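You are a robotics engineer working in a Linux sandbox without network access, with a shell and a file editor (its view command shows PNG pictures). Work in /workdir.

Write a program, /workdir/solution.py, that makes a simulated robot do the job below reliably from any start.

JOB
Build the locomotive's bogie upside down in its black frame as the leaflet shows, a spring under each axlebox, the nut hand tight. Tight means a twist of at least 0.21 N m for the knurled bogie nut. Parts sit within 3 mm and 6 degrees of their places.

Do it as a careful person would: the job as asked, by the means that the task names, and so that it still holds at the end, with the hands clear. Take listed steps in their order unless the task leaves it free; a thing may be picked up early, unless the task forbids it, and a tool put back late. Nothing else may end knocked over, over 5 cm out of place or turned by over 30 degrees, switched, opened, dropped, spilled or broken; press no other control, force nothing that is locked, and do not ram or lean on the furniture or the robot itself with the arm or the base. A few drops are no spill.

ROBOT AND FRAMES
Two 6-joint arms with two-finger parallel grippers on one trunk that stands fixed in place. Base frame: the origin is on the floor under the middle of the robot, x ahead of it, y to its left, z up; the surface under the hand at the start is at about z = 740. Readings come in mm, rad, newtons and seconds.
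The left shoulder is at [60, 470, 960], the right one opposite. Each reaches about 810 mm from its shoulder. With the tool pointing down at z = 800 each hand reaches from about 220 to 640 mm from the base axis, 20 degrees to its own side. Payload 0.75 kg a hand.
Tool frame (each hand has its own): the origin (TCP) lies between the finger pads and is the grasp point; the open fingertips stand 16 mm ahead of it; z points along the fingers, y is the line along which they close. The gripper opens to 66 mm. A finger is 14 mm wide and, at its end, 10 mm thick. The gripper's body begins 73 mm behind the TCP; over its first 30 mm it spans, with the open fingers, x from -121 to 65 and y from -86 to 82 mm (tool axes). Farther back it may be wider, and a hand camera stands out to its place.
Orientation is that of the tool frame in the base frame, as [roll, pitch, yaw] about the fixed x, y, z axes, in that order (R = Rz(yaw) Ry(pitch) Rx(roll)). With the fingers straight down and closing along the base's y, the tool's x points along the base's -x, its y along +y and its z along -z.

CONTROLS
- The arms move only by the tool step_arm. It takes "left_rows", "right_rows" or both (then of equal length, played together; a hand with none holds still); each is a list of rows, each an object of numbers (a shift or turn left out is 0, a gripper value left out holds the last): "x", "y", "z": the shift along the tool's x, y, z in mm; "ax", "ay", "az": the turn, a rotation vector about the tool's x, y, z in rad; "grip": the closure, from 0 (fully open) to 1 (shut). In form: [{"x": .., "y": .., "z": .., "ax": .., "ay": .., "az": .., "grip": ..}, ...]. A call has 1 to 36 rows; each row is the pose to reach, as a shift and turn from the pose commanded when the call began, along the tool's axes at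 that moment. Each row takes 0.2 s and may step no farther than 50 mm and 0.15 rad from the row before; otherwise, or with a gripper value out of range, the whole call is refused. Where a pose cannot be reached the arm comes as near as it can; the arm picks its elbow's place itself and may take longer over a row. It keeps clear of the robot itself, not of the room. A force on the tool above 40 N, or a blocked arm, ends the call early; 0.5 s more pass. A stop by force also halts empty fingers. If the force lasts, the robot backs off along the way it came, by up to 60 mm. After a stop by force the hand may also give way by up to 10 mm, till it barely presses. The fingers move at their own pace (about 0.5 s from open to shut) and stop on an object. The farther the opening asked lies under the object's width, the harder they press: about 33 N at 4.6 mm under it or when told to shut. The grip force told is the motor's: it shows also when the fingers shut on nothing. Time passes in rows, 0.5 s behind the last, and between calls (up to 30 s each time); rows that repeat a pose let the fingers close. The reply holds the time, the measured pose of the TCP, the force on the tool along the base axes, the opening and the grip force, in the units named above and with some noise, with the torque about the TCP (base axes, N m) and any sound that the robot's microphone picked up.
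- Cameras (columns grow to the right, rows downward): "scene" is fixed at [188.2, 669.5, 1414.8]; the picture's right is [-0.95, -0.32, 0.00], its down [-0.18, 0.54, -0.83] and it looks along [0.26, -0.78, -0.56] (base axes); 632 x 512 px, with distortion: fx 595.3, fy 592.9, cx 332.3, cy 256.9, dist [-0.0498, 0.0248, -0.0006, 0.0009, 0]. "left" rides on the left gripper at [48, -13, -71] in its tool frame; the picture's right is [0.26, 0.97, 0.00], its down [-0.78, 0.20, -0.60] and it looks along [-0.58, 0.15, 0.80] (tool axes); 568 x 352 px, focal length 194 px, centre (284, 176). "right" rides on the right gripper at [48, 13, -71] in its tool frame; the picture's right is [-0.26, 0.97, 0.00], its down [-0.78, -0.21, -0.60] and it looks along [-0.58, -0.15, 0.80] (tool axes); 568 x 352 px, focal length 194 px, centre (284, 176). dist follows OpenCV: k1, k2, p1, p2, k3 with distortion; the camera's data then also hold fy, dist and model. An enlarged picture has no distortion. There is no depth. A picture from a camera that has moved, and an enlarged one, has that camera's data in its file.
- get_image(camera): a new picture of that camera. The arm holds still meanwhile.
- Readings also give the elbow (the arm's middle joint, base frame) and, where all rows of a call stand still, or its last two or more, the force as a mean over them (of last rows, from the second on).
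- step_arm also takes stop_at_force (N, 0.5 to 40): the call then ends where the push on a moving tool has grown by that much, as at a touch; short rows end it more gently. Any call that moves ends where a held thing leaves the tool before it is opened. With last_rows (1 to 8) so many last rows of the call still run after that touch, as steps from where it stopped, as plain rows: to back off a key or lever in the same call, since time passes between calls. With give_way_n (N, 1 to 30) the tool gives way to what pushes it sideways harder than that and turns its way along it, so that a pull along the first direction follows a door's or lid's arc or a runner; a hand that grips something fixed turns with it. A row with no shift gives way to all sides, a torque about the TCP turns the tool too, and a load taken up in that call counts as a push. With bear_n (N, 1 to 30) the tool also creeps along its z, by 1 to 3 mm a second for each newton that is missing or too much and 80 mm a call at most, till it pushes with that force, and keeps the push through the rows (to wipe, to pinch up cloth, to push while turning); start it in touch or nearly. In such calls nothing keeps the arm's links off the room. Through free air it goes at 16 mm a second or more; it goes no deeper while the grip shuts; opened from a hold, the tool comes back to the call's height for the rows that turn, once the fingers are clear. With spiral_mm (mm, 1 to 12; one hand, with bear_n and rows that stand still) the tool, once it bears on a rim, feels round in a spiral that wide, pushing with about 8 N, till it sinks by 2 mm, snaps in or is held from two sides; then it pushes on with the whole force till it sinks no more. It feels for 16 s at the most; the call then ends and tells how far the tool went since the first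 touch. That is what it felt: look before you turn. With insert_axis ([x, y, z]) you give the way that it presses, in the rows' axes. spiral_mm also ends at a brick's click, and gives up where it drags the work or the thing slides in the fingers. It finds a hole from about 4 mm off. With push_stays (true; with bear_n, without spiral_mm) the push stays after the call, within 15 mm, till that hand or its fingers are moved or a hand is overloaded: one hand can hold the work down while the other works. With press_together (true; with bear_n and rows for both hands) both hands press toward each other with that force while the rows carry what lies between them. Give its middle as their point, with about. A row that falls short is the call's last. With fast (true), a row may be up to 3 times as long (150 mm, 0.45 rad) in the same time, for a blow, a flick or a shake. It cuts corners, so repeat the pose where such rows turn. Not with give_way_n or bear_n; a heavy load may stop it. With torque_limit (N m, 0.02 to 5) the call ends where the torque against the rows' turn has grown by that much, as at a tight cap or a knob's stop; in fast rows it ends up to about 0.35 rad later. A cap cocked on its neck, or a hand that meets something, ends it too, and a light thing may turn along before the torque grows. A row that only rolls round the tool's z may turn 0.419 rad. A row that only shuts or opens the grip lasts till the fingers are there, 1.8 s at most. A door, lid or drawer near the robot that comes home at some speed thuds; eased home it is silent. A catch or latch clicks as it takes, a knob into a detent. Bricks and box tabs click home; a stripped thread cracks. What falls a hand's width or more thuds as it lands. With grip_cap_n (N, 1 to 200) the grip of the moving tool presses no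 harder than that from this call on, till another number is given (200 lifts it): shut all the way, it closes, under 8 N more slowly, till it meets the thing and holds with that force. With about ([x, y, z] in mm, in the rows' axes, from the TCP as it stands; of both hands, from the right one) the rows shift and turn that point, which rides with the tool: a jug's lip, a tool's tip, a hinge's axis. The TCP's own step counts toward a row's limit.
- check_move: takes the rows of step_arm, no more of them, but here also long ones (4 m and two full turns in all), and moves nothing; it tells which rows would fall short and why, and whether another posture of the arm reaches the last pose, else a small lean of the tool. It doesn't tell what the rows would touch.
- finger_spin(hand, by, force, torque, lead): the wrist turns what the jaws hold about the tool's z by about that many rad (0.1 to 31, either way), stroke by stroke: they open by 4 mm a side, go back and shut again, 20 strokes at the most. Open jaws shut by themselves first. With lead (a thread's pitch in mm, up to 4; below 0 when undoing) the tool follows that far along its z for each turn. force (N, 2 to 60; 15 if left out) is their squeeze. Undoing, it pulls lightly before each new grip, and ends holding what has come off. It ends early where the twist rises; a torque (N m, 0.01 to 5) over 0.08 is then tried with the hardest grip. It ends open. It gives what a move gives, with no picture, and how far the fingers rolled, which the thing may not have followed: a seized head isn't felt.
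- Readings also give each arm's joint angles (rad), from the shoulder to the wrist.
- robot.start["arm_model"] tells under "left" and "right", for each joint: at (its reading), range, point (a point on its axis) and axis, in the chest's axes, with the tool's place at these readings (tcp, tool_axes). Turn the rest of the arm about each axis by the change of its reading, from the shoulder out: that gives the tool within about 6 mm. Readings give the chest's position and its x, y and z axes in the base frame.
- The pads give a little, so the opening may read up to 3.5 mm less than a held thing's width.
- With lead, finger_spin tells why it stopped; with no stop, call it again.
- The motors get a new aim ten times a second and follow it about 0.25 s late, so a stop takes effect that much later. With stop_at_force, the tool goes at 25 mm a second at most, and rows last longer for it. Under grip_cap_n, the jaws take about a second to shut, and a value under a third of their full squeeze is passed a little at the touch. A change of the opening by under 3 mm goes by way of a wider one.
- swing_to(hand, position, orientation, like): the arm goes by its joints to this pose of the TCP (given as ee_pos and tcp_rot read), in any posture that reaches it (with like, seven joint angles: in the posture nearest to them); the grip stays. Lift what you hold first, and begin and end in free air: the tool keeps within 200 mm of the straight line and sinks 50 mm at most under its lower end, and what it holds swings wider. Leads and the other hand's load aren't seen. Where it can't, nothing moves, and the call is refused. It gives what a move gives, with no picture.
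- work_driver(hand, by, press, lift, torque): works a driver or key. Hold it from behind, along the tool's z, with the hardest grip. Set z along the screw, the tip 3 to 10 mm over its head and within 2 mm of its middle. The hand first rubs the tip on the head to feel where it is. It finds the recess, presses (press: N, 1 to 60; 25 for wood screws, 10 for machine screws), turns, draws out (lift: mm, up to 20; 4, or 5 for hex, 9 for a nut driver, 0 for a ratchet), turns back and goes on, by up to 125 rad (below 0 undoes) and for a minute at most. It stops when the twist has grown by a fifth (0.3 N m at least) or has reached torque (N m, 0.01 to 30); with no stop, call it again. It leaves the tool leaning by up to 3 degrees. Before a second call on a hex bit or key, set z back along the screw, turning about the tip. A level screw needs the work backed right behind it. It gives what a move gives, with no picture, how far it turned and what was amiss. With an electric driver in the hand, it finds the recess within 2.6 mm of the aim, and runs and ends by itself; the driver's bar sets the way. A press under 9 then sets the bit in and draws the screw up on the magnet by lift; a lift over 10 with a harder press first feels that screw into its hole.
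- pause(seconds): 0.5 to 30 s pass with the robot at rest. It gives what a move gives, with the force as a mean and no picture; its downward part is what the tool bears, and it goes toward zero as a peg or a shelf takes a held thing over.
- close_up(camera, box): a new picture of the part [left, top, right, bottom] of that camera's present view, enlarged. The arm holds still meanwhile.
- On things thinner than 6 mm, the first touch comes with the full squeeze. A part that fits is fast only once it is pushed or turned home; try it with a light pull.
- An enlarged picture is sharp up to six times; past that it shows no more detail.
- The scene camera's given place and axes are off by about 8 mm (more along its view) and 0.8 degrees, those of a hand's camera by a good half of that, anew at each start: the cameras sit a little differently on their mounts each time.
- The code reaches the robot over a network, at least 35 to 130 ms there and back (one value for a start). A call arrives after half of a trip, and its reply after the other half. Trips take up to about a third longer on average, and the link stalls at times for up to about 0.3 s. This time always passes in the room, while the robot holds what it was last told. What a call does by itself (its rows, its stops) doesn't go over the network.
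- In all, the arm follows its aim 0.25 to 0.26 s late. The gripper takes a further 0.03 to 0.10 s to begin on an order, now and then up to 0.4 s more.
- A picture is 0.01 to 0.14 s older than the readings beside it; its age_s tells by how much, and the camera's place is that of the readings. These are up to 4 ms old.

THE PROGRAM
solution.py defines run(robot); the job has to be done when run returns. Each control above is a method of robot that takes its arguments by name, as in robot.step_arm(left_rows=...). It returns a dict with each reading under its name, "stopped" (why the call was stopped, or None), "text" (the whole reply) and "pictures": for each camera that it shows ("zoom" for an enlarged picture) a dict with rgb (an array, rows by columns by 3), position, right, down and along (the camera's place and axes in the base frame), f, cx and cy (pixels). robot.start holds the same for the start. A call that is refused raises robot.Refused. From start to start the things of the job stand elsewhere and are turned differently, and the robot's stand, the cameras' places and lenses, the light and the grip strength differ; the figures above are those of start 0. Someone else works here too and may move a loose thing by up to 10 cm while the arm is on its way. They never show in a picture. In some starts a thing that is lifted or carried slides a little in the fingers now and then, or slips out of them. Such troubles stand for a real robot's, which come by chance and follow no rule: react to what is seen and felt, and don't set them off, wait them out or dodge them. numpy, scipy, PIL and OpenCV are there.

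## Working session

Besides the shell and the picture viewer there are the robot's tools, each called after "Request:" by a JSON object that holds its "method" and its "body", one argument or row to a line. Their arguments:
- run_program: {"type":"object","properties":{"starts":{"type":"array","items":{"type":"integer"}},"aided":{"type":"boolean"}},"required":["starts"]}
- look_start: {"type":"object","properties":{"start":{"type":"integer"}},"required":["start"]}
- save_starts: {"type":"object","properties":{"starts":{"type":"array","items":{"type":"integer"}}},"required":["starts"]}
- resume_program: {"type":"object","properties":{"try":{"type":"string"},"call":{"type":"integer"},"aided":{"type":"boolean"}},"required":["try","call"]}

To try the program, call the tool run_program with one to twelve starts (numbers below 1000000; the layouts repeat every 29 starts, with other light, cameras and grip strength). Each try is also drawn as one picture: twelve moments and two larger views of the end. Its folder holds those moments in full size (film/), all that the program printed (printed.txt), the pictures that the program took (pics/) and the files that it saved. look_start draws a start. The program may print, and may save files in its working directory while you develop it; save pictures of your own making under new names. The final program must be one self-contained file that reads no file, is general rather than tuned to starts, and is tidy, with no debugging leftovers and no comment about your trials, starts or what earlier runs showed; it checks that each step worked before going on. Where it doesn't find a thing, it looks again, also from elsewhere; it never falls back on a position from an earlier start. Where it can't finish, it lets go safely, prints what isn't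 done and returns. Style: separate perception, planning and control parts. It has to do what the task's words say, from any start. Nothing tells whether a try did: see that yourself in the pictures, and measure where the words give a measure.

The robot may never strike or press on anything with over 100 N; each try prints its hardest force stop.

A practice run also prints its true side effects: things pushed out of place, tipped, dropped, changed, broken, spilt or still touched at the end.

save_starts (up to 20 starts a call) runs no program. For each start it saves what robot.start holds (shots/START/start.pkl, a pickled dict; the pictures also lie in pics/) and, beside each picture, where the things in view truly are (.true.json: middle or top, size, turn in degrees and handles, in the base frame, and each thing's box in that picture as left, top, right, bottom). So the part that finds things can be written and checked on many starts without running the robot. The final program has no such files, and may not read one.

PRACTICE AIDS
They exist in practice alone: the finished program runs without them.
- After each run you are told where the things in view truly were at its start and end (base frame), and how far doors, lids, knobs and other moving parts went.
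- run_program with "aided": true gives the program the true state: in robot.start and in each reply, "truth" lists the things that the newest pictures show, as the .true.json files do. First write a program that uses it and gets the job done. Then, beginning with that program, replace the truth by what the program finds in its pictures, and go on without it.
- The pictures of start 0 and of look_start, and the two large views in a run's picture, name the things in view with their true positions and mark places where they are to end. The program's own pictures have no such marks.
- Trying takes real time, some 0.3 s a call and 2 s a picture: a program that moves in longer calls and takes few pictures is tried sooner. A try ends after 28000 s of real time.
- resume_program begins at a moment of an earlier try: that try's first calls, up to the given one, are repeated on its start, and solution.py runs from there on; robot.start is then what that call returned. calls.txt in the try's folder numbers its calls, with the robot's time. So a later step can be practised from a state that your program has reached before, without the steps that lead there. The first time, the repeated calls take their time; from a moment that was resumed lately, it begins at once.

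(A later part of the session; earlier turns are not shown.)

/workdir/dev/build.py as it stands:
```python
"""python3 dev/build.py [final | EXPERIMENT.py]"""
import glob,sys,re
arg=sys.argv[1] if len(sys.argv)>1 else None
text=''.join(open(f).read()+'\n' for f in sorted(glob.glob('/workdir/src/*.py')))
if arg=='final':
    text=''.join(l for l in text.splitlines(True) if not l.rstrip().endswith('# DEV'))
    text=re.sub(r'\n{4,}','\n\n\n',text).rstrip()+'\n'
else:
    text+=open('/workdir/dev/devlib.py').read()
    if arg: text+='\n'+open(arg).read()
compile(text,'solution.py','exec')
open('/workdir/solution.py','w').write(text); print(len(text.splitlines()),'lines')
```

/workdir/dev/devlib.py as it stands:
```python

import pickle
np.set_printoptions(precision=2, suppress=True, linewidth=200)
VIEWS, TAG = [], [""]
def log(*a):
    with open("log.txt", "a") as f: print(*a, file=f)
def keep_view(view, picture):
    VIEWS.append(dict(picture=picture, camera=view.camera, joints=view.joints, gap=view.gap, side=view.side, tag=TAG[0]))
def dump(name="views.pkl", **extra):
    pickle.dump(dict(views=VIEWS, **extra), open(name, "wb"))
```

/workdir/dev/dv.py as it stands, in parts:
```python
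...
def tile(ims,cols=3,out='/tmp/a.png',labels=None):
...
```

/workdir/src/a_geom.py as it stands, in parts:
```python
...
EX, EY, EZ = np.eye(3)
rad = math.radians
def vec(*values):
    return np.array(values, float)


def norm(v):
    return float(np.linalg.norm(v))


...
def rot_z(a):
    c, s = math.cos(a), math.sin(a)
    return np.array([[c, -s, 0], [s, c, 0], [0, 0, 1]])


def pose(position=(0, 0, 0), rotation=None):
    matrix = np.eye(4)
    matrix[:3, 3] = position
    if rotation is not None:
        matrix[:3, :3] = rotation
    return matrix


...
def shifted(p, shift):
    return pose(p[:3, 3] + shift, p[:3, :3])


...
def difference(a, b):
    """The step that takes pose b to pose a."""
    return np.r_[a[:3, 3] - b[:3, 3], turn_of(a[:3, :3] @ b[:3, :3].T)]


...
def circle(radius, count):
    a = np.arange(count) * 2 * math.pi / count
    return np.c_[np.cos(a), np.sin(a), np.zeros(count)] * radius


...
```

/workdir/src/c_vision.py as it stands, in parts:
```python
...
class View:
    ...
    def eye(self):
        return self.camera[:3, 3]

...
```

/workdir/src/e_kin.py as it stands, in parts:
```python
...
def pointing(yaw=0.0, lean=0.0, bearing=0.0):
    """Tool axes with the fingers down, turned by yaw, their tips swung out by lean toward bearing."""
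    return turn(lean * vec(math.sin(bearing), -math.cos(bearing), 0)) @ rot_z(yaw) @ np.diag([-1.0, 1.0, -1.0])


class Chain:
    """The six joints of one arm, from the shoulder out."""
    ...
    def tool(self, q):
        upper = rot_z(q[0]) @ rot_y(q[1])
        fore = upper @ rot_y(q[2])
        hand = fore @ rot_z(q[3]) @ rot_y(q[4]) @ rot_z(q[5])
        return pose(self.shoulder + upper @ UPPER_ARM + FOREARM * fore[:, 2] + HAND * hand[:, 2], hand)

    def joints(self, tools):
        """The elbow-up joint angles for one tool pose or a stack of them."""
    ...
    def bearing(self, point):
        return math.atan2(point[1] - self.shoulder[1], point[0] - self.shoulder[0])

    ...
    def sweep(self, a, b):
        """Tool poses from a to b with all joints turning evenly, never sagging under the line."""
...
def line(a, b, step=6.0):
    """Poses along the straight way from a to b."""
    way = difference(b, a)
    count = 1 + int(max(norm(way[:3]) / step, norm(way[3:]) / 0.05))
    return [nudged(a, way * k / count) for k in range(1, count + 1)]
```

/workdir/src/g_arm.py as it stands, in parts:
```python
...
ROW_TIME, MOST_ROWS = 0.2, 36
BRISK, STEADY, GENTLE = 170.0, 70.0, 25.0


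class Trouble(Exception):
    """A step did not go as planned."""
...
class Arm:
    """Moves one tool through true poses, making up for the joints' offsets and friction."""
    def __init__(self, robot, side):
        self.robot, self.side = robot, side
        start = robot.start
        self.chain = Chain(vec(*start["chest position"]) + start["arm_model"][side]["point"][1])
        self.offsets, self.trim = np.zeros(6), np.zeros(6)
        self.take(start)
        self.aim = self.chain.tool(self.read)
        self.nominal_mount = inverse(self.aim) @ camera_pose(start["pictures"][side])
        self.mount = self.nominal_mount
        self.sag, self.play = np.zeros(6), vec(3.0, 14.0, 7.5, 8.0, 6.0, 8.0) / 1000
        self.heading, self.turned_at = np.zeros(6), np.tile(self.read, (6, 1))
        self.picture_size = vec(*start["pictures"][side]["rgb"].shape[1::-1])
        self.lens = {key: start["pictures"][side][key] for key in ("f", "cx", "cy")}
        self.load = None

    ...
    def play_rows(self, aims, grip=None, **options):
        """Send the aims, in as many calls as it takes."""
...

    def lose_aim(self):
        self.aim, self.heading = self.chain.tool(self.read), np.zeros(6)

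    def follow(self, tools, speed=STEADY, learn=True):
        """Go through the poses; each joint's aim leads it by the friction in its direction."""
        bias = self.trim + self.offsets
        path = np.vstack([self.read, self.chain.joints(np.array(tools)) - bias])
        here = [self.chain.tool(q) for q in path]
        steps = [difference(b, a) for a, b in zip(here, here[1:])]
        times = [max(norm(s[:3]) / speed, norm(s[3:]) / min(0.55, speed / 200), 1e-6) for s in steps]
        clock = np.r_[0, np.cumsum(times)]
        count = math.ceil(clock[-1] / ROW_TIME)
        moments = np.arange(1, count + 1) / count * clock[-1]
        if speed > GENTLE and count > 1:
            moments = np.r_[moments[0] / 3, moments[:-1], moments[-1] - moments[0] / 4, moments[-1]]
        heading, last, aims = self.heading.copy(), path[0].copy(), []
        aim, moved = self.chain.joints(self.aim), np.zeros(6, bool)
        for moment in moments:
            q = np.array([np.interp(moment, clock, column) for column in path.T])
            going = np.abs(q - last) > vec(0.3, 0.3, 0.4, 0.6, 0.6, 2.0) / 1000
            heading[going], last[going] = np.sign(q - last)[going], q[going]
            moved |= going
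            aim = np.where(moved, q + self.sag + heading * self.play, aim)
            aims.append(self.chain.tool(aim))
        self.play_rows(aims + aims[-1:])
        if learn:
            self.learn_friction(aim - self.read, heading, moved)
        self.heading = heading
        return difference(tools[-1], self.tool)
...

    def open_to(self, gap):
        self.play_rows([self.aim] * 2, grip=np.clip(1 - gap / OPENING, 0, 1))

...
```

```bash
cd /workdir; grep -v '^rows' runs/008_start0/log.txt | tail -62 | cut -c1-170; ls -la --time-style=full-iso runs/008_start0/pics | sed -n '4p;$p'
```

```text
  settle [-0.3  -0.27  0.43  3.83 -1.33 -5.17] [ 2.52 12.3   6.48  3.62  1.42  3.84] [-3.48 -7.01  3.43 11.46 -3.37 -3.77]
  step (0, 0, -10) [ 0.1   1.03 -1.18 -6.56  5.26  5.65]
  step (0, 0, -10) [ 0.6  -0.28 -0.19  0.87 -1.41  0.57]
  step (1, 0, 0) [-0.2  -1.78  0.81 -0.32 -2.06  0.17]
  step (0, 1, 0) [ 0.8   0.42 -0.19 -1.18 -1.79 -2.21]
  step (0, 0, -10) [ 2.5   0.01  1.1   0.8  -4.54 -2.07]
  step (-1.5, -1, 0) [-0.    0.01  0.6  -2.01  1.68 10.94]
  step (0, 0, -10) [-0.2   0.21 -0.31 -3.75  2.26  8.13]
  step (0, 0, 20) [ 1.2   0.92  1.51  0.52 -5.51 -4.03]
BRISK miss [-2.4  -0.3   5.7  25.68 16.86 10.81]
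  settle [  0.58  -2.14   3.05  -6.37 -12.67 -10.49] [ 2.21 16.47  8.25  2.88  4.8   4.9 ] [ -1.41 -19.12  12.9    3.5   -7.41   4.46]
  settle [ 0.18  1.96  1.65 12.7  -9.65  4.59] [ 3.   16.47  8.25  3.36  1.    3.94] [  0.05 -26.32  20.11   2.6  -19.52   2.68]
  settle [ 0.58  0.16 -2.35 -1.47  5.37  1.65] [ 3.   16.47  8.25  3.36  1.13  4.92] [ -2.16 -21.79  20.08   6.49 -19.77   0.86]
  settle [-1.02  0.16  4.25  3.73 -5.63 -0.37] [ 2.   15.22  8.25  2.38  1.13  4.92] [ -0.3  -24.13  20.08   4.66 -19.77   3.36]
BRISK miss [ 0.12  0.51 -0.93 -8.59  2.56  2.96]
  settle [-0.6  -1.24 -1.23 -4.12  5.3  -4.5 ] [ 2.   15.04  6.88  2.38  2.27  4.92] [ -0.62 -13.66   5.68   4.29  -3.39   1.34]
  settle [ 0.3  -0.04  0.37  2.92 -1.01  5.27] [ 2.35 16.3   8.8   2.83  2.27  3.07] [ -1.27 -16.     9.23   5.14  -9.4   -2.1 ]
  settle [ 0.21  0.47  1.38 -2.25 -1.72 -3.  ] [ 2.35 16.3   8.8   2.83  1.    2.29] [ -0.14 -11.19  -3.73   2.16  -0.62  -0.64]
  settle [-1.6  -0.54 -1.63 -1.61  6.77  0.27] [ 2.46 15.57  6.02  1.    1.    2.49] [  0.05 -12.55   1.42   5.72  -2.09  -0.28]
BRISK miss [ 0.7  -0.17 -2.46 -8.84  0.67  6.07]
  settle [ 0.7  -2.39  0.61  1.83 -3.81 -7.64] [ 1.   13.06  2.82  1.45  1.    2.49] [-1.5  -9.59  3.42 -1.24 -5.42 -3.69]
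  settle [ 0.2  -1.39 -1.49 -4.06  5.01 -3.04] [ 1.92 12.15  3.1   1.45  1.    2.69] [-3.21 -7.91  3.94 -1.01 -2.41 -3.32]
  settle [-0.49  1.31  0.51  2.35 -1.9   1.53] [ 1.92 11.95  3.1   1.45  1.    2.69] [-0.59 -8.28  3.23 -1.01 -4.16 -3.32]
  settle [-0.99  1.01  0.01  1.65 -0.68  3.61] [ 2.86 12.35  2.45  1.45  1.78  2.69] [ 1.15 -9.04  4.44 -1.01 -5.61 -3.32]
BRISK miss [ 0.54  0.6  -0.79  5.15  5.73 -7.79]
  settle [-0.94 -0.52 -1.53 -8.48  4.32  2.35] [ 2.4  12.35  2.45  1.47  1.    2.69] [-1.18 -4.15  3.76  5.33 -2.3   2.36]
  settle [ 0.56 -0.02  0.47 -1.48  0.56  4.68] [ 1.82 12.95  2.45  1.47  2.07  2.69] [-2.25 -3.06  3.76  5.33 -0.31  2.36]
  settle [ 0.86 -0.02  2.58  4.26 -3.78  3.84] [ 2.42 12.95  4.14  1.47  2.07  4.72] [-3.36 -5.18  0.63  5.33  0.3  -1.41]
  settle [ 1.06  0.78  0.47  4.26 -3.78  3.84] [ 2.42 12.9   4.14  1.47  2.07  4.72] [-4.53 -5.1  -0.2   5.33 -5.19 -5.86]
skip 430 20 950 [ 0.93  0.94  0.43 -0.04  1.6  -1.35]
skip 330 -40 940 [ 1.16  1.08  0.2  -0.16  1.79  1.9 ]
BRISK miss [-0.94  0.37 -2.64 -8.85  5.41 -2.28]
  settle [-1.34  0.69  1.84 -3.77 -4.31  8.67] [ 3.94 12.14  5.48  3.07  3.98  3.68] [ 2.76 -2.92 -1.55 -4.96  0.97  0.67]
  settle [ 0.76  0.28  1.14  4.22 -2.71 -8.86] [ 3.94 12.75  5.48  3.07  3.98  1.  ] [ 2.87 -4.05 -1.68 -5.75 -4.05  6.42]
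  settle [-2.14 -0.51 -1.46 -5.16 16.64 -1.36] [ 3.94 12.75  5.48  3.07  1.    3.02] [ 2.87 -0.97 -1.68 -2.93  7.98 10.17]
  settle [  0.86   0.08   2.14   5.65 -10.02  -0.33] [ 3.94 11.1   5.48  3.1   1.    3.02] [ 2.87 -4.03 -0.15 -2.87  0.05  7.55]
BRISK miss [-0.52 -1.51  1.09  7.53  2.57  3.85]
  settle [-0.38  1.68  5.2   6.94 -6.59  7.73] [ 2.89 11.67  1.    2.72  1.    4.28] [  1.7  -22.82  19.63   1.77  -7.68  -4.05]
  settle [ 2.22 -0.03  1.3   6.02 -4.54 -7.22] [ 1.67 11.67  1.63  2.49  1.    4.28] [ -0.57 -24.49  18.46   2.2  -12.3   -0.96]
  settle [ 0.32 -0.83 -1.71 -2.01  0.42 -0.49] [ 2.04 11.67  1.63  2.06  2.91  3.72] [ -1.26 -26.39  27.82   1.4  -15.85  -2.  ]
  settle [-0.28 -0.53 -1.31 -2.02  4.43  4.68] [ 2.04 11.67  1.71  1.52  2.91  3.72] [ -2.   -23.9   27.97   2.39 -13.36  -2.  ]
  step (0, 0, -10) [-0.57  0.59  0.8   1.12  0.45 -1.21]
  step (0, 0, -10) [-0.36  0.81 -0.2   1.13  0.46  3.94]
  step (1, 0, 0) [ 2.14  1.01  1.7   5.05 -1.52 -4.1 ]
  step (0, 1, 0) [ 0.23  0.29 -2.4   0.15  0.46  0.98]
  step (0, 0, -10) [-0.56 -0.69  1.1  -1.98  0.47  2.58]
  step (-1.5, -1, 0) [ 0.25  0.82  1.6   1.15 -3.52 -1.29]
  step (0, 0, -10) [-0.05 -0.17 -1.4  -1.97  3.49  0.34]
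  step (0, 0, 20) [-0.47 -1.4  -3.1  -2.    0.45  2.62]
BRISK miss [ 1.98 -0.45 -3.48 -8.27  6.98  4.68]
  settle [ 0.8   2.1   3.09  7.7  -5.67 -4.75] [ 3.09 14.97  3.34  1.65  1.    1.  ] [-2.12 -8.68  1.94  6.07 -6.07 -6.17]
  settle [ 1.2   0.3   0.99  0.88 -2.65 -4.1 ] [ 3.06 14.55  3.34  2.98  1.    3.01] [-2.18 -7.91 -2.79  3.61 -4.94 -2.43]
  settle [-0.8  -0.9  -0.11 -0.36  1.14 -2.11] [ 3.06 13.41  3.34  2.98  1.    3.01] [ -2.18 -10.02   2.73   3.02  -6.06   0.09]
  settle [ 0.1  -0.5  -0.31 -0.61 -1.04 -2.5 ] [ 3.06 13.64  4.16  2.98  1.67  3.01] [ -2.18 -10.46   4.25   3.02  -7.3    3.96]
  step (0, 0, -10) [ 0.2  -0.5  -1.71 -6.17 -1.77  7.14]
  step (0, 0, -10) [-0.   -0.19  0.39 -2.41  1.54 -4.85]
  step (1, 0, 0) [-1.1   2.61  1.7   7.06 -3.79  1.3 ]
  step (0, 1, 0) [-1.    0.81 -0.2  -1.53  1.82  2.54]
  step (0, 0, -10) [ 0.6   1.01 -0.7   2.02 -0.18  1.74]
  step (-1.5, -1, 0) [-0.5  -1.59 -1.4  -5.64  2.59 -4.03]
  step (0, 0, -10) [-0.8   0.02 -0.3   1.71  0.76  6.76]
  step (0, 0, 20) [1.1  0.51 2.7  1.39 1.71 1.74]
-rw-r--r-- 1 agent agent    194 1970-01-01 00:00:00.000000000 +0000 000_left.json
-rw-r--r-- 1 agent agent 216932 1970-01-01 00:00:00.000000000 +0000 205_zoom.png
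```

```bash
cd /workdir; cat > /tmp/e.py <<'E'
def run(robot):
    R=Arm(robot,'right'); D=[]
    g=pose((470,-330,880),pointing(rad(20)))
    R.follow(R.chain.sweep(R.tool,g),BRISK,learn=False)
    q0=R.chain.joints(R.aim)
    def go(tag,dq,rows=1):
        R.play_rows([R.chain.tool(q0+np.array(dq)/1000)]*rows)
        D.append((tag,np.array(dq,float),(R.read-q0)*1000,R.reply['right_joint angles'],R.reply['time_s']))
    one=np.ones(6)
    for a in list(range(0,40,2))+list(range(40,-20,-2))+list(range(-20,21,2)): go('stair',one*a)
    for k in range(3): go('rest',one*20,5)
    for a in (-20,20,-20,20,0,20,-20,0,5,10,15,20,10,0,-10,-20,-40,0,40,0): go('jump',one*a)
    for j in (1,2,4):
        for a in list(range(0,30,3))+list(range(30,-21,-3))+[0]: go('j%d'%j,np.eye(6)[j]*a)
    pickle.dump(D,open('D.pkl','wb'))
E
python3 dev/build.py /tmp/e.py
```

```text
622 lines
```

Request:
{"method": "run_program", "body": {
  "starts": [0],
  "aided": true
}}

```text
start 0: the program ran to its end; ended at 146 s after 179 calls; force stops 0; side effects: none; picture: runs/009_start0/film.png
truly, at the start (base frame, mm): bogie frame middle [499.0, -334.0, 779.0], turned -14.0 degrees; bogie spring middle [357.0, 21.0, 757.0], turned 173.0 degrees; bronze axlebox middle [377.0, 73.0, 761.0], turned -30.0 degrees; bogie spring middle [283.0, 34.0, 746.0], turned -90.0 degrees; bronze axlebox middle [509.0, -159.0, 751.0], turned 3.0 degrees; bogie spring middle [385.0, 112.0, 757.0], turned -91.0 degrees; bronze axlebox middle [587.0, 23.0, 751.0], turned -115.0 degrees; bogie spring middle [283.0, 67.0, 746.0], turned -90.0 degrees; bronze axlebox middle [413.0, 204.0, 761.0], turned 25.0 degrees; wheel set middle [515.0, 220.0, 783.0], turned 138.0 degrees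; wheel set middle [495.0, 64.0, 791.0], turned -90.0 degrees; keep plate middle [475.0, -50.0, 764.0], turned 0.0 degrees; thick washer middle [337.0, -45.0, 760.0], turned -90.0 degrees; knurled bogie nut middle [322.0, -259.0, 749.0], turned 37.0 degrees; bogie parts board middle [437.0, 44.0, 766.0], turned -90.0 degrees; whistle disc middle [459.0, 343.0, 758.0], turned -90.0 degrees
truly, at the end (base frame, mm): bogie frame middle [499.0, -334.0, 779.0], turned -14.0 degrees; bogie spring middle [357.0, 21.0, 757.0], turned 173.0 degrees; bronze axlebox middle [377.0, 73.0, 761.0], turned -30.0 degrees; bogie spring middle [283.0, 34.0, 746.0], turned -90.0 degrees; bronze axlebox middle [509.0, -159.0, 751.0], turned 3.0 degrees; bogie spring middle [385.0, 112.0, 757.0], turned -91.0 degrees; bronze axlebox middle [587.0, 23.0, 751.0], turned -115.0 degrees; bogie spring middle [283.0, 67.0, 746.0], turned -90.0 degrees; bronze axlebox middle [413.0, 204.0, 761.0], turned 25.0 degrees; wheel set middle [515.0, 220.0, 783.0], turned 138.0 degrees; wheel set middle [495.0, 64.0, 791.0], turned -90.0 degrees; keep plate middle [475.0, -50.0, 764.0], turned 0.0 degrees; thick washer middle [337.0, -45.0, 760.0], turned -90.0 degrees; knurled bogie nut middle [322.0, -259.0, 749.0], turned 37.0 degrees; bogie parts board middle [437.0, 44.0, 766.0], turned -90.0 degrees; bogie leaflet middle [725.0, -184.0, 873.0], turned -93.0 degrees
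```

```bash
cd /workdir; python3 -c "import matplotlib" ; cat > dev/plot.py <<'E'
import numpy as np, cv2
def plot(series,w=560,h=300,title='',lines=True):
    """series: list of (x,y,colour)"""
    im=np.full((h,w,3),255,np.uint8)
    X=np.concatenate([np.asarray(s[0],float) for s in series]); Y=np.concatenate([np.asarray(s[1],float) for s in series])
    x0,x1,y0,y1=X.min(),X.max()+1e-9,Y.min(),Y.max()+1e-9
    P=lambda x,y:(int(35+(x-x0)/(x1-x0)*(w-45)),int(h-20-(y-y0)/(y1-y0)*(h-40)))
    def ticks(a,b):
        s=10**np.floor(np.log10((b-a)/3)); s*=5 if (b-a)/s>20 else 2 if (b-a)/s>10 else 1
        return np.arange(np.ceil(a/s)*s,b,s)
    for t in ticks(y0,y1): cv2.line(im,P(x0,t),P(x1,t),(225,225,225)); cv2.putText(im,'%g'%round(t,4),(0,P(x0,t)[1]+4),0,0.35,(0,0,0))
    for t in ticks(x0,x1): cv2.line(im,P(t,y0),P(t,y1),(225,225,225)); cv2.putText(im,'%g'%round(t,4),(P(t,y0)[0]-8,h-4),0,0.35,(0,0,0))
    for x,y,c in series:
        p=[P(a,b) for a,b in zip(x,y)]
        if lines: cv2.polylines(im,[np.array(p)],False,c,1,cv2.LINE_AA)
        for q in p: cv2.circle(im,q,2,c,-1)
    cv2.putText(im,title,(40,12),0,0.45,(0,0,0)); return im
E
python3 - <<'E'
exec(open('dev/m_parts.py').read()); exec(open('dev/plot.py').read())
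D=pickle.load(open(sorted(glob.glob('runs/009*'))[0]+'/D.pkl','rb'))
A=np.array([d[1] for d in D]); Q=np.array([d[2] for d in D]); n=np.arange(len(D))
tile([plot([(n,A[:,j],(200,0,0)),(n,Q[:,j],(0,0,200))],850,330,'J%d'%(j+1)) for j in range(6)],2)
E
```

```text
Traceback (most recent call last):
  File "<string>", line 1, in <module>
    import matplotlib
ModuleNotFoundError: No module named 'matplotlib'
```

View /tmp/a.png

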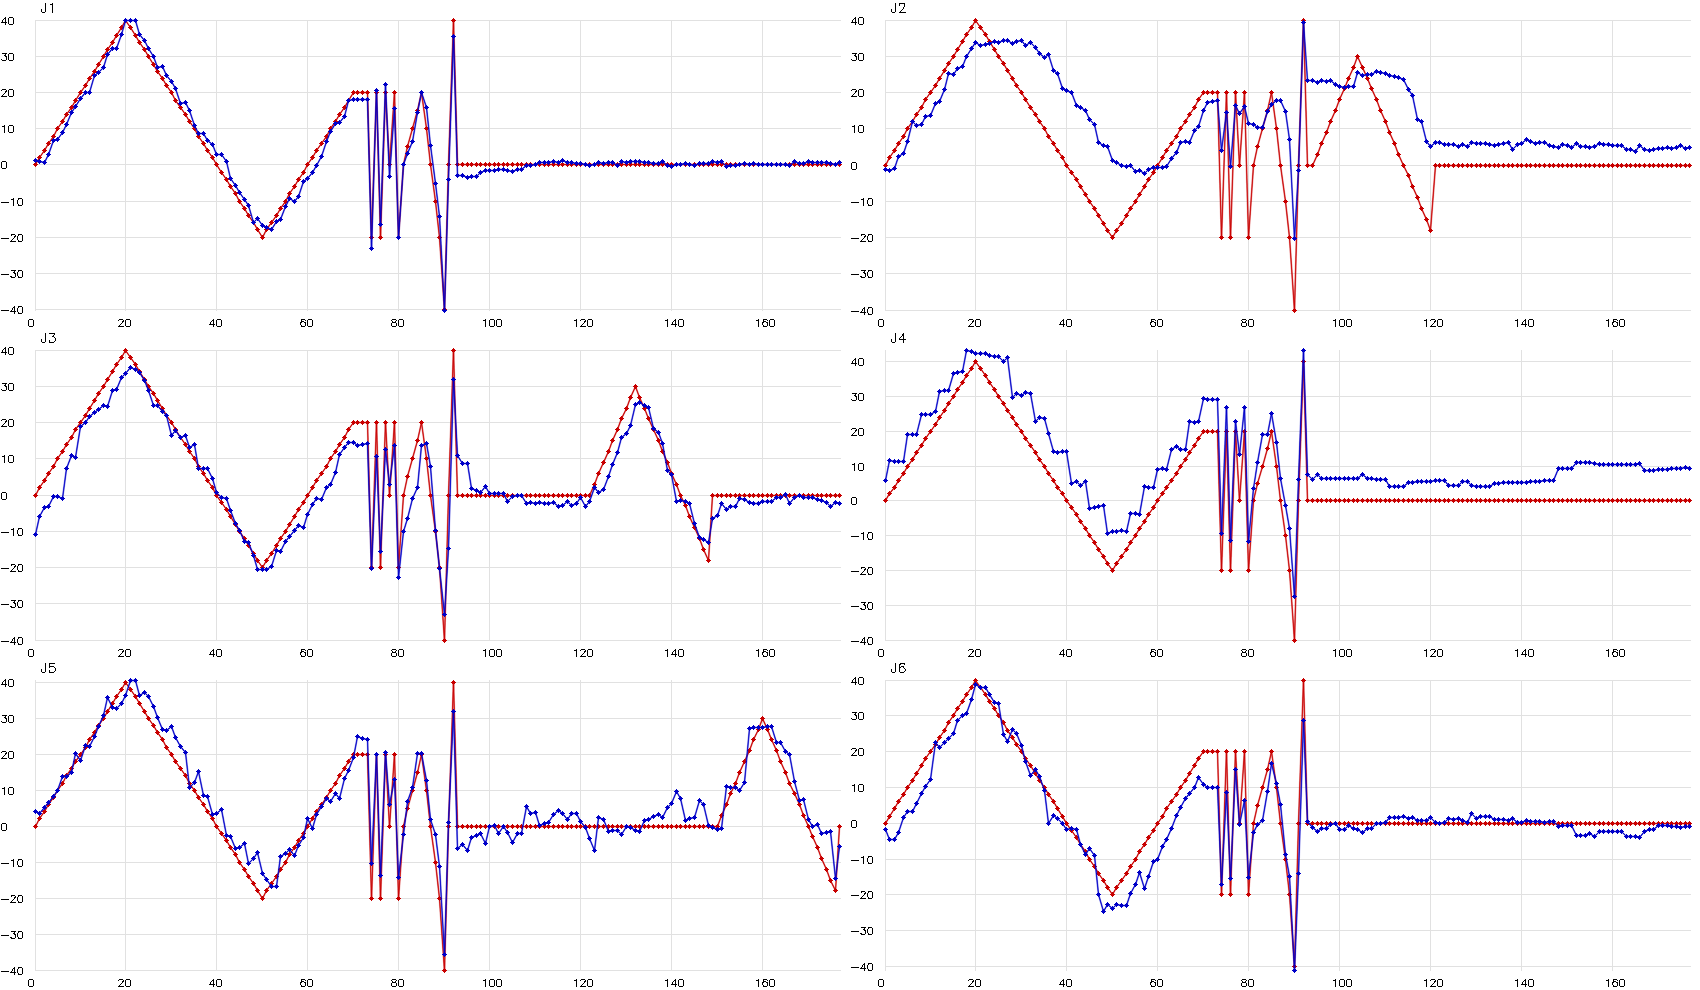

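```bash
cd /workdir; cat > /tmp/e.py <<'E'
def run(robot):
    R=Arm(robot,'right'); D=[]
    g=pose((470,-330,940),pointing(rad(20)))
    R.follow(R.chain.sweep(R.tool,g),BRISK,learn=False)
    def go(tag,d,rows=1,hold=0,**kw):
        a=[shifted(R.aim,np.array(d)*(k+1)) for k in range(rows)]
        R.play_rows(a+a[-1:]*hold,**kw)
        D.append((tag,(R.chain.joints(R.aim)-R.read)*1000,difference(R.aim,R.tool)*[1,1,1,1e3,1e3,1e3],R.reply['time_s']))
    for step,rows,hold in ((0,1,0),(0.01,1,0),(0.05,1,0),(0.2,1,0),(0.5,1,0),(1,1,0),(1,1,6),(0.05,20,0),(0.2,8,0),(2,1,0)):
        for k in range(14): go((step,rows,hold),(0,0,-step),rows,hold)
    pickle.dump(D,open('D.pkl','wb'))
E
python3 dev/build.py /tmp/e.py
```

```text
618 lines
```

Request:
{"method": "run_program", "body": {
  "starts": [0],
  "aided": true
}}

```text
start 0: the program ran to its end; ended at 202 s after 141 calls; force stops 0; side effects: none; picture: runs/010_start0/film.png
truly, at the start (base frame, mm): bogie frame middle [499.0, -334.0, 779.0], turned -14.0 degrees; bogie spring middle [357.0, 21.0, 757.0], turned 173.0 degrees; bronze axlebox middle [377.0, 73.0, 761.0], turned -30.0 degrees; bogie spring middle [283.0, 34.0, 746.0], turned -90.0 degrees; bronze axlebox middle [509.0, -159.0, 751.0], turned 3.0 degrees; bogie spring middle [385.0, 112.0, 757.0], turned -91.0 degrees; bronze axlebox middle [587.0, 23.0, 751.0], turned -115.0 degrees; bogie spring middle [283.0, 67.0, 746.0], turned -90.0 degrees; bronze axlebox middle [413.0, 204.0, 761.0], turned 25.0 degrees; wheel set middle [515.0, 220.0, 783.0], turned 138.0 degrees; wheel set middle [495.0, 64.0, 791.0], turned -90.0 degrees; keep plate middle [475.0, -50.0, 764.0], turned 0.0 degrees; thick washer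 middle [337.0, -45.0, 760.0], turned -90.0 degrees; knurled bogie nut middle [322.0, -259.0, 749.0], turned 37.0 degrees; bogie parts board middle [437.0, 44.0, 766.0], turned -90.0 degrees; whistle disc middle [459.0, 343.0, 758.0], turned -90.0 degrees
truly, at the end (base frame, mm): bogie frame middle [499.0, -334.0, 779.0], turned -14.0 degrees; bogie spring middle [357.0, 21.0, 757.0], turned 173.0 degrees; bronze axlebox middle [377.0, 73.0, 761.0], turned -30.0 degrees; bogie spring middle [283.0, 34.0, 746.0], turned -90.0 degrees; bronze axlebox middle [509.0, -159.0, 751.0], turned 3.0 degrees; bogie spring middle [385.0, 112.0, 757.0], turned -91.0 degrees; bronze axlebox middle [587.0, 23.0, 751.0], turned -115.0 degrees; bogie spring middle [283.0, 67.0, 746.0], turned -90.0 degrees; bronze axlebox middle [413.0, 204.0, 761.0], turned 25.0 degrees; wheel set middle [515.0, 220.0, 783.0], turned 138.0 degrees; wheel set middle [495.0, 64.0, 791.0], turned -90.0 degrees; keep plate middle [475.0, -50.0, 764.0], turned 0.0 degrees; thick washer middle [337.0, -45.0, 760.0], turned -90.0 degrees; knurled bogie nut middle [322.0, -259.0, 749.0], turned 37.0 degrees; bogie parts board middle [437.0, 44.0, 766.0], turned -90.0 degrees; bogie leaflet middle [725.0, -184.0, 873.0], turned -93.0 degrees
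```

```bash
cd /workdir; python3 - <<'E'
exec(open('dev/m_parts.py').read()); exec(open('dev/plot.py').read())
D=pickle.load(open(sorted(glob.glob('runs/010*'))[0]+'/D.pkl','rb'))
Q=np.array([d[1] for d in D]); C=np.array([d[2] for d in D]); n=np.arange(len(D))/14
col=[(200,0,0),(0,150,0),(0,0,200)]
tile([plot([(n,Q[:,j]-np.median(Q[:,j]),col[j%3]) for j in js],850,330,'lag J %s'%js) for js in ([0,1,2],[3,4,5])]+[plot([(n,C[:,j]-np.median(C[:,j]),col[j%3]) for j in js],850,330,'cart %s'%js) for js in ([0,1,2],[3,4,5])],2)
print([d[0] for d in D[::14]]); print(np.diff([d[3] for d in D])[::7])
E
```

```text
[(0, 1, 0), (0.01, 1, 0), (0.05, 1, 0), (0.2, 1, 0), (0.5, 1, 0), (1, 1, 0), (1, 1, 6), (0.05, 20, 0), (0.2, 8, 0), (2, 1, 0)]
[0.8 0.7 0.8 0.8 0.7 0.8 0.8 0.8 0.8 0.8 0.8 0.8 2.  2.  4.5 4.6 2.2 2.2 0.8 0.8]
```

View /tmp/a.png

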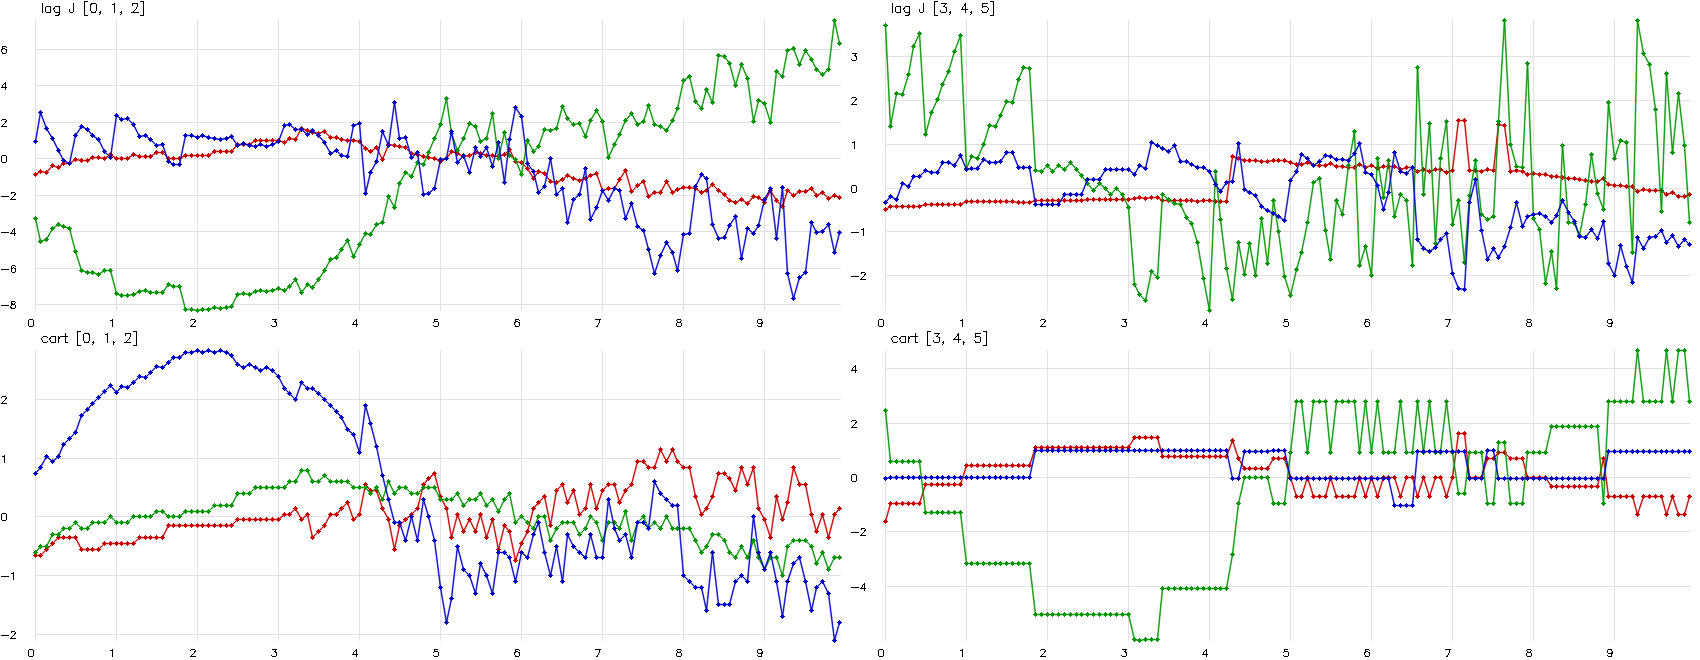

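```bash
cd /workdir; python3 - <<'E'
exec(open('dev/m_parts.py').read()); exec(open('dev/plot.py').read()); exec(open('src/e_kin.py').read())
D=pickle.load(open(sorted(glob.glob('runs/009*'))[0]+'/D.pkl','rb'))
A=np.array([d[1] for d in D]); Q=np.array([d[2] for d in D]); J=np.array([d[3] for d in D])[:,[0,1,3,4,5,6]]*1000; n=np.arange(len(D))
q0=np.median(J-Q,0); J=J-q0
print(np.std(J-Q,0))
ch=Chain((60,-470,960))
C=np.array([difference(ch.tool((q0+a)/1000),ch.tool((q0+q)/1000)) for a,q in zip(A,Q)])*[1,1,1,1e3,1e3,1e3]
col=[(200,0,0),(0,150,0),(0,0,200)]
tile([plot([(n,(A-Q)[:,j],(200,0,0)),(n,(A-J)[:,j],(0,0,200))],850,300,'lag J%d'%(j+1)) for j in (1,2,3,4)]+[plot([(n,C[:,j]-np.median(C[:,j]),col[j%3]) for j in js],850,330,'cart %s'%js) for js in ([0,1],[3,4,5])],2)
E
```

```text
[0.65 0.82 0.99 0.98 1.09 0.91]
```

View /tmp/a.png

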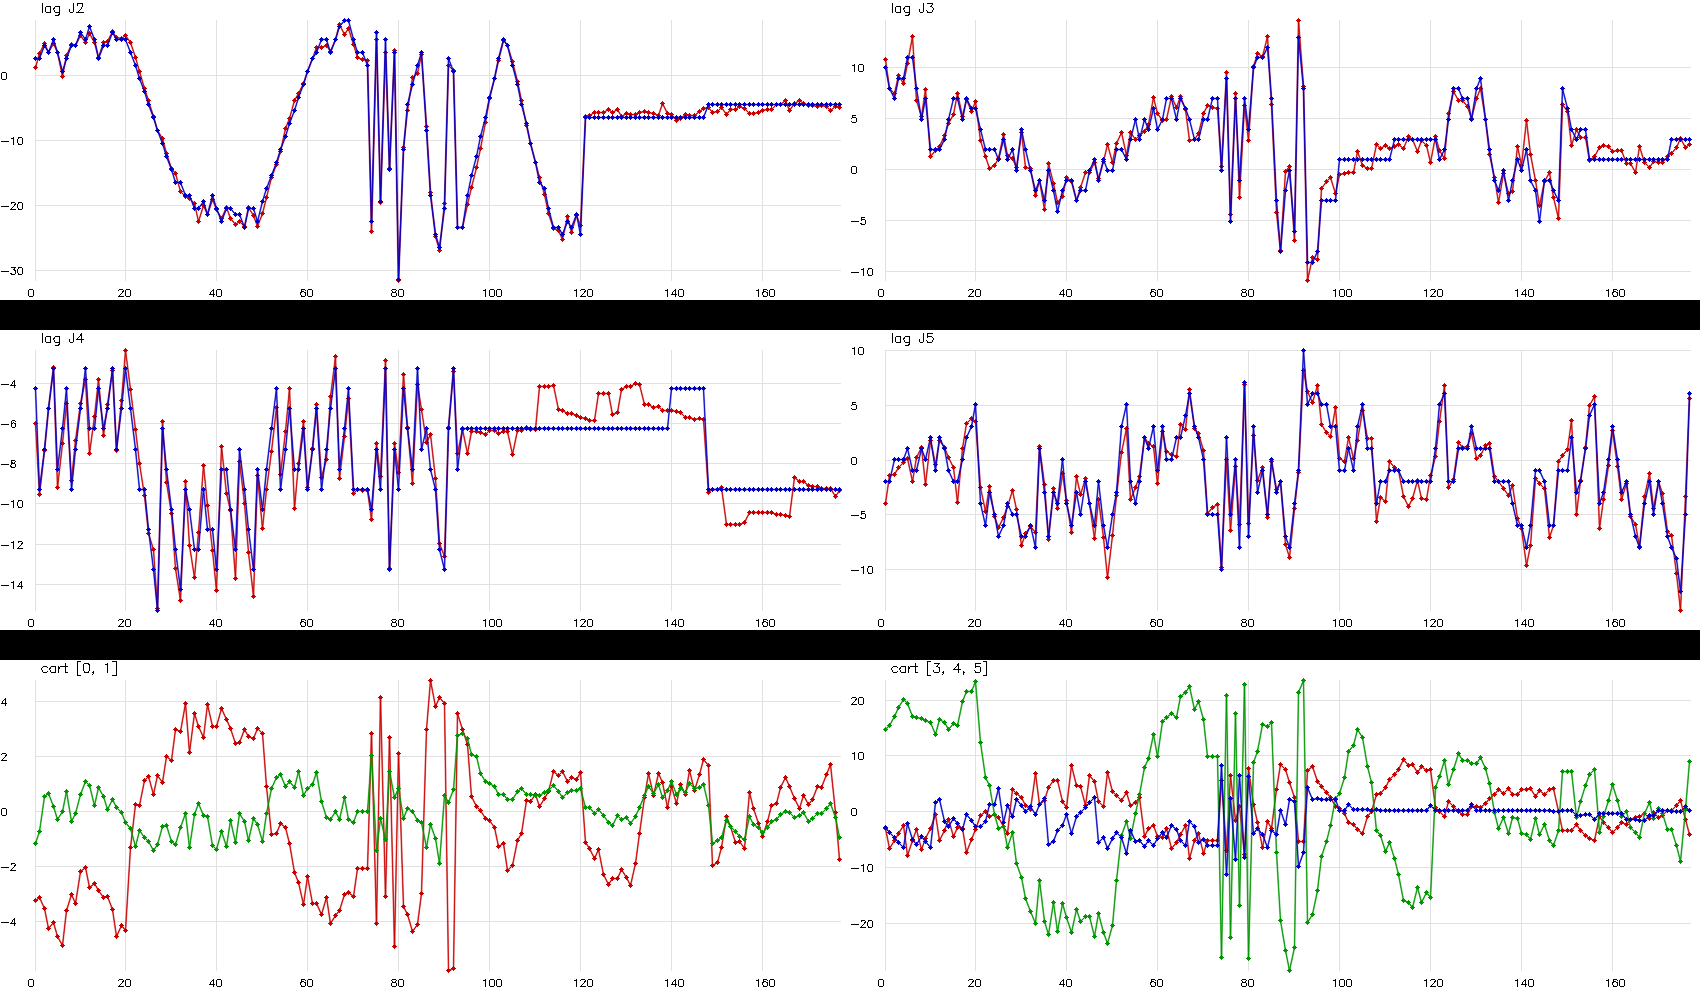

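```bash
cd /workdir; python3 - <<'E'
s=open('src/g_arm.py').read()
a=s.index('    def lose_aim'); b=s.index('    def open_to')
s=s[:a]+'''    def lose_aim(self):
        self.aim, self.taken_up = self.chain.tool(self.read), np.zeros(6)

    def follow(self, tools, speed=STEADY):
        """Go through the poses from where the tool is; a joint that turns back first takes up its play."""
        path = np.vstack([self.read, self.chain.joints(np.array(tools)) - self.trim - self.offsets])
        here = [self.chain.tool(q) for q in path]
        steps = [difference(b, a) for a, b in zip(here, here[1:])]
        clock = np.cumsum([0] + [max(norm(s[:3]) / speed, norm(s[3:]) / min(0.55, speed / 200), 1e-6) for s in steps])
        count = math.ceil(clock[-1] / ROW_TIME)
        moments = np.arange(1, count + 1) / count * clock[-1]
        if count > 1:
            moments = np.r_[moments[0] / 8, moments[:-1], moments[-1] - moments[0] / 4, moments[-1]]
        way = np.array([np.interp(moments, clock, column) for column in path.T]).T
        lag, taken_up, aims = self.chain.joints(self.aim) - self.read, self.taken_up, []
        for index, q in enumerate(way):
            ahead = way[min(index + 2, len(way) - 1)] - (way[index - 1] if index else self.read)
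            taken_up = taken_up + (np.sign(ahead) * PLAY - taken_up) * np.minimum(1, (ahead / SMALL_TURN) ** 2)
            aims.append(self.chain.tool(q + lag + taken_up - self.taken_up))
        self.play_rows(aims)
        self.taken_up = np.clip(taken_up + way[-1] - self.read, -PLAY, PLAY)
        return difference(tools[-1], self.tool)

    def step_to(self, position, speed=GENTLE):
        """A short straight move that leaves the tool's axes as they are."""
        return self.follow(line(self.tool, pose(position, self.tool[:3, :3])), speed)[:3]

'''+s[b:]
s=s.replace('''        self.sag, self.play = np.zeros(6), vec(3.0, 14.0, 7.5, 8.0, 6.0, 8.0) / 1000
        self.heading, self.turned_at = np.zeros(6), np.tile(self.read, (6, 1))
''','''        self.taken_up = np.zeros(6)
''')
s=s.replace("BRISK, STEADY, GENTLE = 170.0, 70.0, 25.0\n","BRISK, STEADY, GENTLE = 170.0, 70.0, 25.0\nPLAY = vec(1.5, 12.0, 4.0, 2.0, 2.0, 3.0) / 1000\nSMALL_TURN = vec(2.0, 4.0, 4.0, 6.0, 4.0, 6.0) / 1000\n")
open('src/g_arm.py','w').write(s)
E
cat > /tmp/e.py <<'E'
def run(robot):
    R=Arm(robot,'right'); D=[]; rng=np.random.default_rng(1)
    try:
      for k,(x,y,yaw) in enumerate([(470,-330,20),(590,-400,-60),(380,-400,100),(420,-180,0),(540,-250,70),(330,-280,-40),(470,-330,170),(400,-50,30)]*2):
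        gain=(0.6,1.0)[k//8]
        g=pose((x,y,880),pointing(rad(yaw)))
        m=[R.follow(R.chain.sweep(R.tool,shifted(g,EZ*45)),BRISK)[:3]]
        m.append(R.follow(line(R.tool,shifted(g,EZ*22)),STEADY)[:3])
        for h in (16,11,7,4,2,0,-2,-4):
            p=R.tool[:3,3]; t=g[:3,3]+EZ*h; t[:2]=p[:2]+gain*(t-p)[:2]
            R.step_to(t); m.append(g[:3,3]+EZ*h-R.tool[:3,3])
        p=R.tool[:3,3]; o=difference(g,R.tool)[3:]*1000
        for h in (3,12): R.step_to(p+EZ*h); m.append(p+EZ*h-R.tool[:3,3])
        D.append(np.array(m)@rot_z(R.chain.bearing(p))); log('ori',o)
    finally: pickle.dump(D,open('D.pkl','wb'))
E
python3 dev/build.py /tmp/e.py
```

```text
604 lines
```

Request:
{"method": "run_program", "body": {
  "starts": [0],
  "aided": true
}}

```text
start 0: the program ran to its end; ended at 246 s after 192 calls; force stops 0; side effects: none; picture: runs/011_start0/film.png
truly, at the start (base frame, mm): bogie frame middle [499.0, -334.0, 779.0], turned -14.0 degrees; bogie spring middle [357.0, 21.0, 757.0], turned 173.0 degrees; bronze axlebox middle [377.0, 73.0, 761.0], turned -30.0 degrees; bogie spring middle [283.0, 34.0, 746.0], turned -90.0 degrees; bronze axlebox middle [509.0, -159.0, 751.0], turned 3.0 degrees; bogie spring middle [385.0, 112.0, 757.0], turned -91.0 degrees; bronze axlebox middle [587.0, 23.0, 751.0], turned -115.0 degrees; bogie spring middle [283.0, 67.0, 746.0], turned -90.0 degrees; bronze axlebox middle [413.0, 204.0, 761.0], turned 25.0 degrees; wheel set middle [515.0, 220.0, 783.0], turned 138.0 degrees; wheel set middle [495.0, 64.0, 791.0], turned -90.0 degrees; keep plate middle [475.0, -50.0, 764.0], turned 0.0 degrees; thick washer middle [337.0, -45.0, 760.0], turned -90.0 degrees; knurled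 bogie nut middle [322.0, -259.0, 749.0], turned 37.0 degrees; bogie parts board middle [437.0, 44.0, 766.0], turned -90.0 degrees; whistle disc middle [459.0, 343.0, 758.0], turned -90.0 degrees
truly, at the end (base frame, mm): bogie frame middle [499.0, -334.0, 779.0], turned -14.0 degrees; bogie spring middle [357.0, 21.0, 757.0], turned 173.0 degrees; bronze axlebox middle [377.0, 73.0, 761.0], turned -30.0 degrees; bogie spring middle [283.0, 34.0, 746.0], turned -90.0 degrees; bronze axlebox middle [509.0, -159.0, 751.0], turned 3.0 degrees; bogie spring middle [385.0, 112.0, 757.0], turned -91.0 degrees; bronze axlebox middle [587.0, 23.0, 751.0], turned -115.0 degrees; bogie spring middle [283.0, 67.0, 746.0], turned -90.0 degrees; bronze axlebox middle [413.0, 204.0, 761.0], turned 25.0 degrees; wheel set middle [515.0, 220.0, 783.0], turned 138.0 degrees; wheel set middle [495.0, 64.0, 791.0], turned -90.0 degrees; keep plate middle [475.0, -50.0, 764.0], turned 0.0 degrees; thick washer middle [337.0, -45.0, 760.0], turned -90.0 degrees; knurled bogie nut middle [322.0, -259.0, 749.0], turned 37.0 degrees; bogie parts board middle [437.0, 44.0, 766.0], turned -90.0 degrees; bogie leaflet middle [725.0, -184.0, 873.0], turned -93.0 degrees
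```

```bash
cd /workdir; grep ori runs/011*/log.txt | head -8; python3 - <<'E'
exec(open('dev/m_parts.py').read()); exec(open('dev/plot.py').read())
D=np.array(pickle.load(open(sorted(glob.glob('runs/011*'))[0]+'/D.pkl','rb')))
for G in (D[:8],D[8:]): print(np.sqrt((G**2).mean(0)).T); print('max',abs(G).max(0).T[:2])
print(D[:,-2:].mean(0))
E
```

```text
ori [  9.19 -44.54   0.62]
ori [ 1.55 -6.71  5.39]
ori [ 0.99  5.86 -3.27]
ori [ 8.56 -9.03  7.55]
ori [-6.72  2.02  2.14]
ori [-1.84  8.07 -1.56]
ori [  2.63 -17.7   -8.58]
ori [ -9.23   2.7  -14.02]
[[1.19 1.12 1.26 0.72 0.4  0.79 0.97 0.83 1.04 1.01 1.36 0.74]
 [5.26 0.74 0.72 2.03 2.07 2.07 1.6  0.53 0.53 0.5  0.49 0.68]
 [3.17 2.38 1.85 1.31 1.49 1.5  1.59 1.08 1.37 1.01 2.4  2.56]]
max [[ 2.72  2.03  2.46  1.31  0.66  1.33  2.09  1.68  2.28  1.71  1.95  1.23]
 [14.38  1.7   1.82  5.72  5.7   5.65  4.32  0.83  0.63  0.94  0.92  1.06]]
[[0.66 1.24 1.2  1.33 1.2  0.8  0.9  1.04 0.86 0.72 0.96 0.74]
 [5.02 1.09 1.92 1.95 1.16 0.39 0.31 0.4  0.31 0.46 0.37 0.59]
 [2.24 1.72 2.16 1.98 2.33 1.51 1.02 0.94 1.24 0.65 2.21 2.68]]
max [[ 1.16  1.93  2.47  2.33  1.78  1.72  2.34  2.02  1.45  1.32  1.83  1.64]
 [13.28  1.91  5.37  5.44  2.95  0.64  0.62  0.83  0.51  0.72  0.54  0.85]]
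[[ 0.83 -0.22  1.79]
 [ 0.44 -0.13  1.97]]
```

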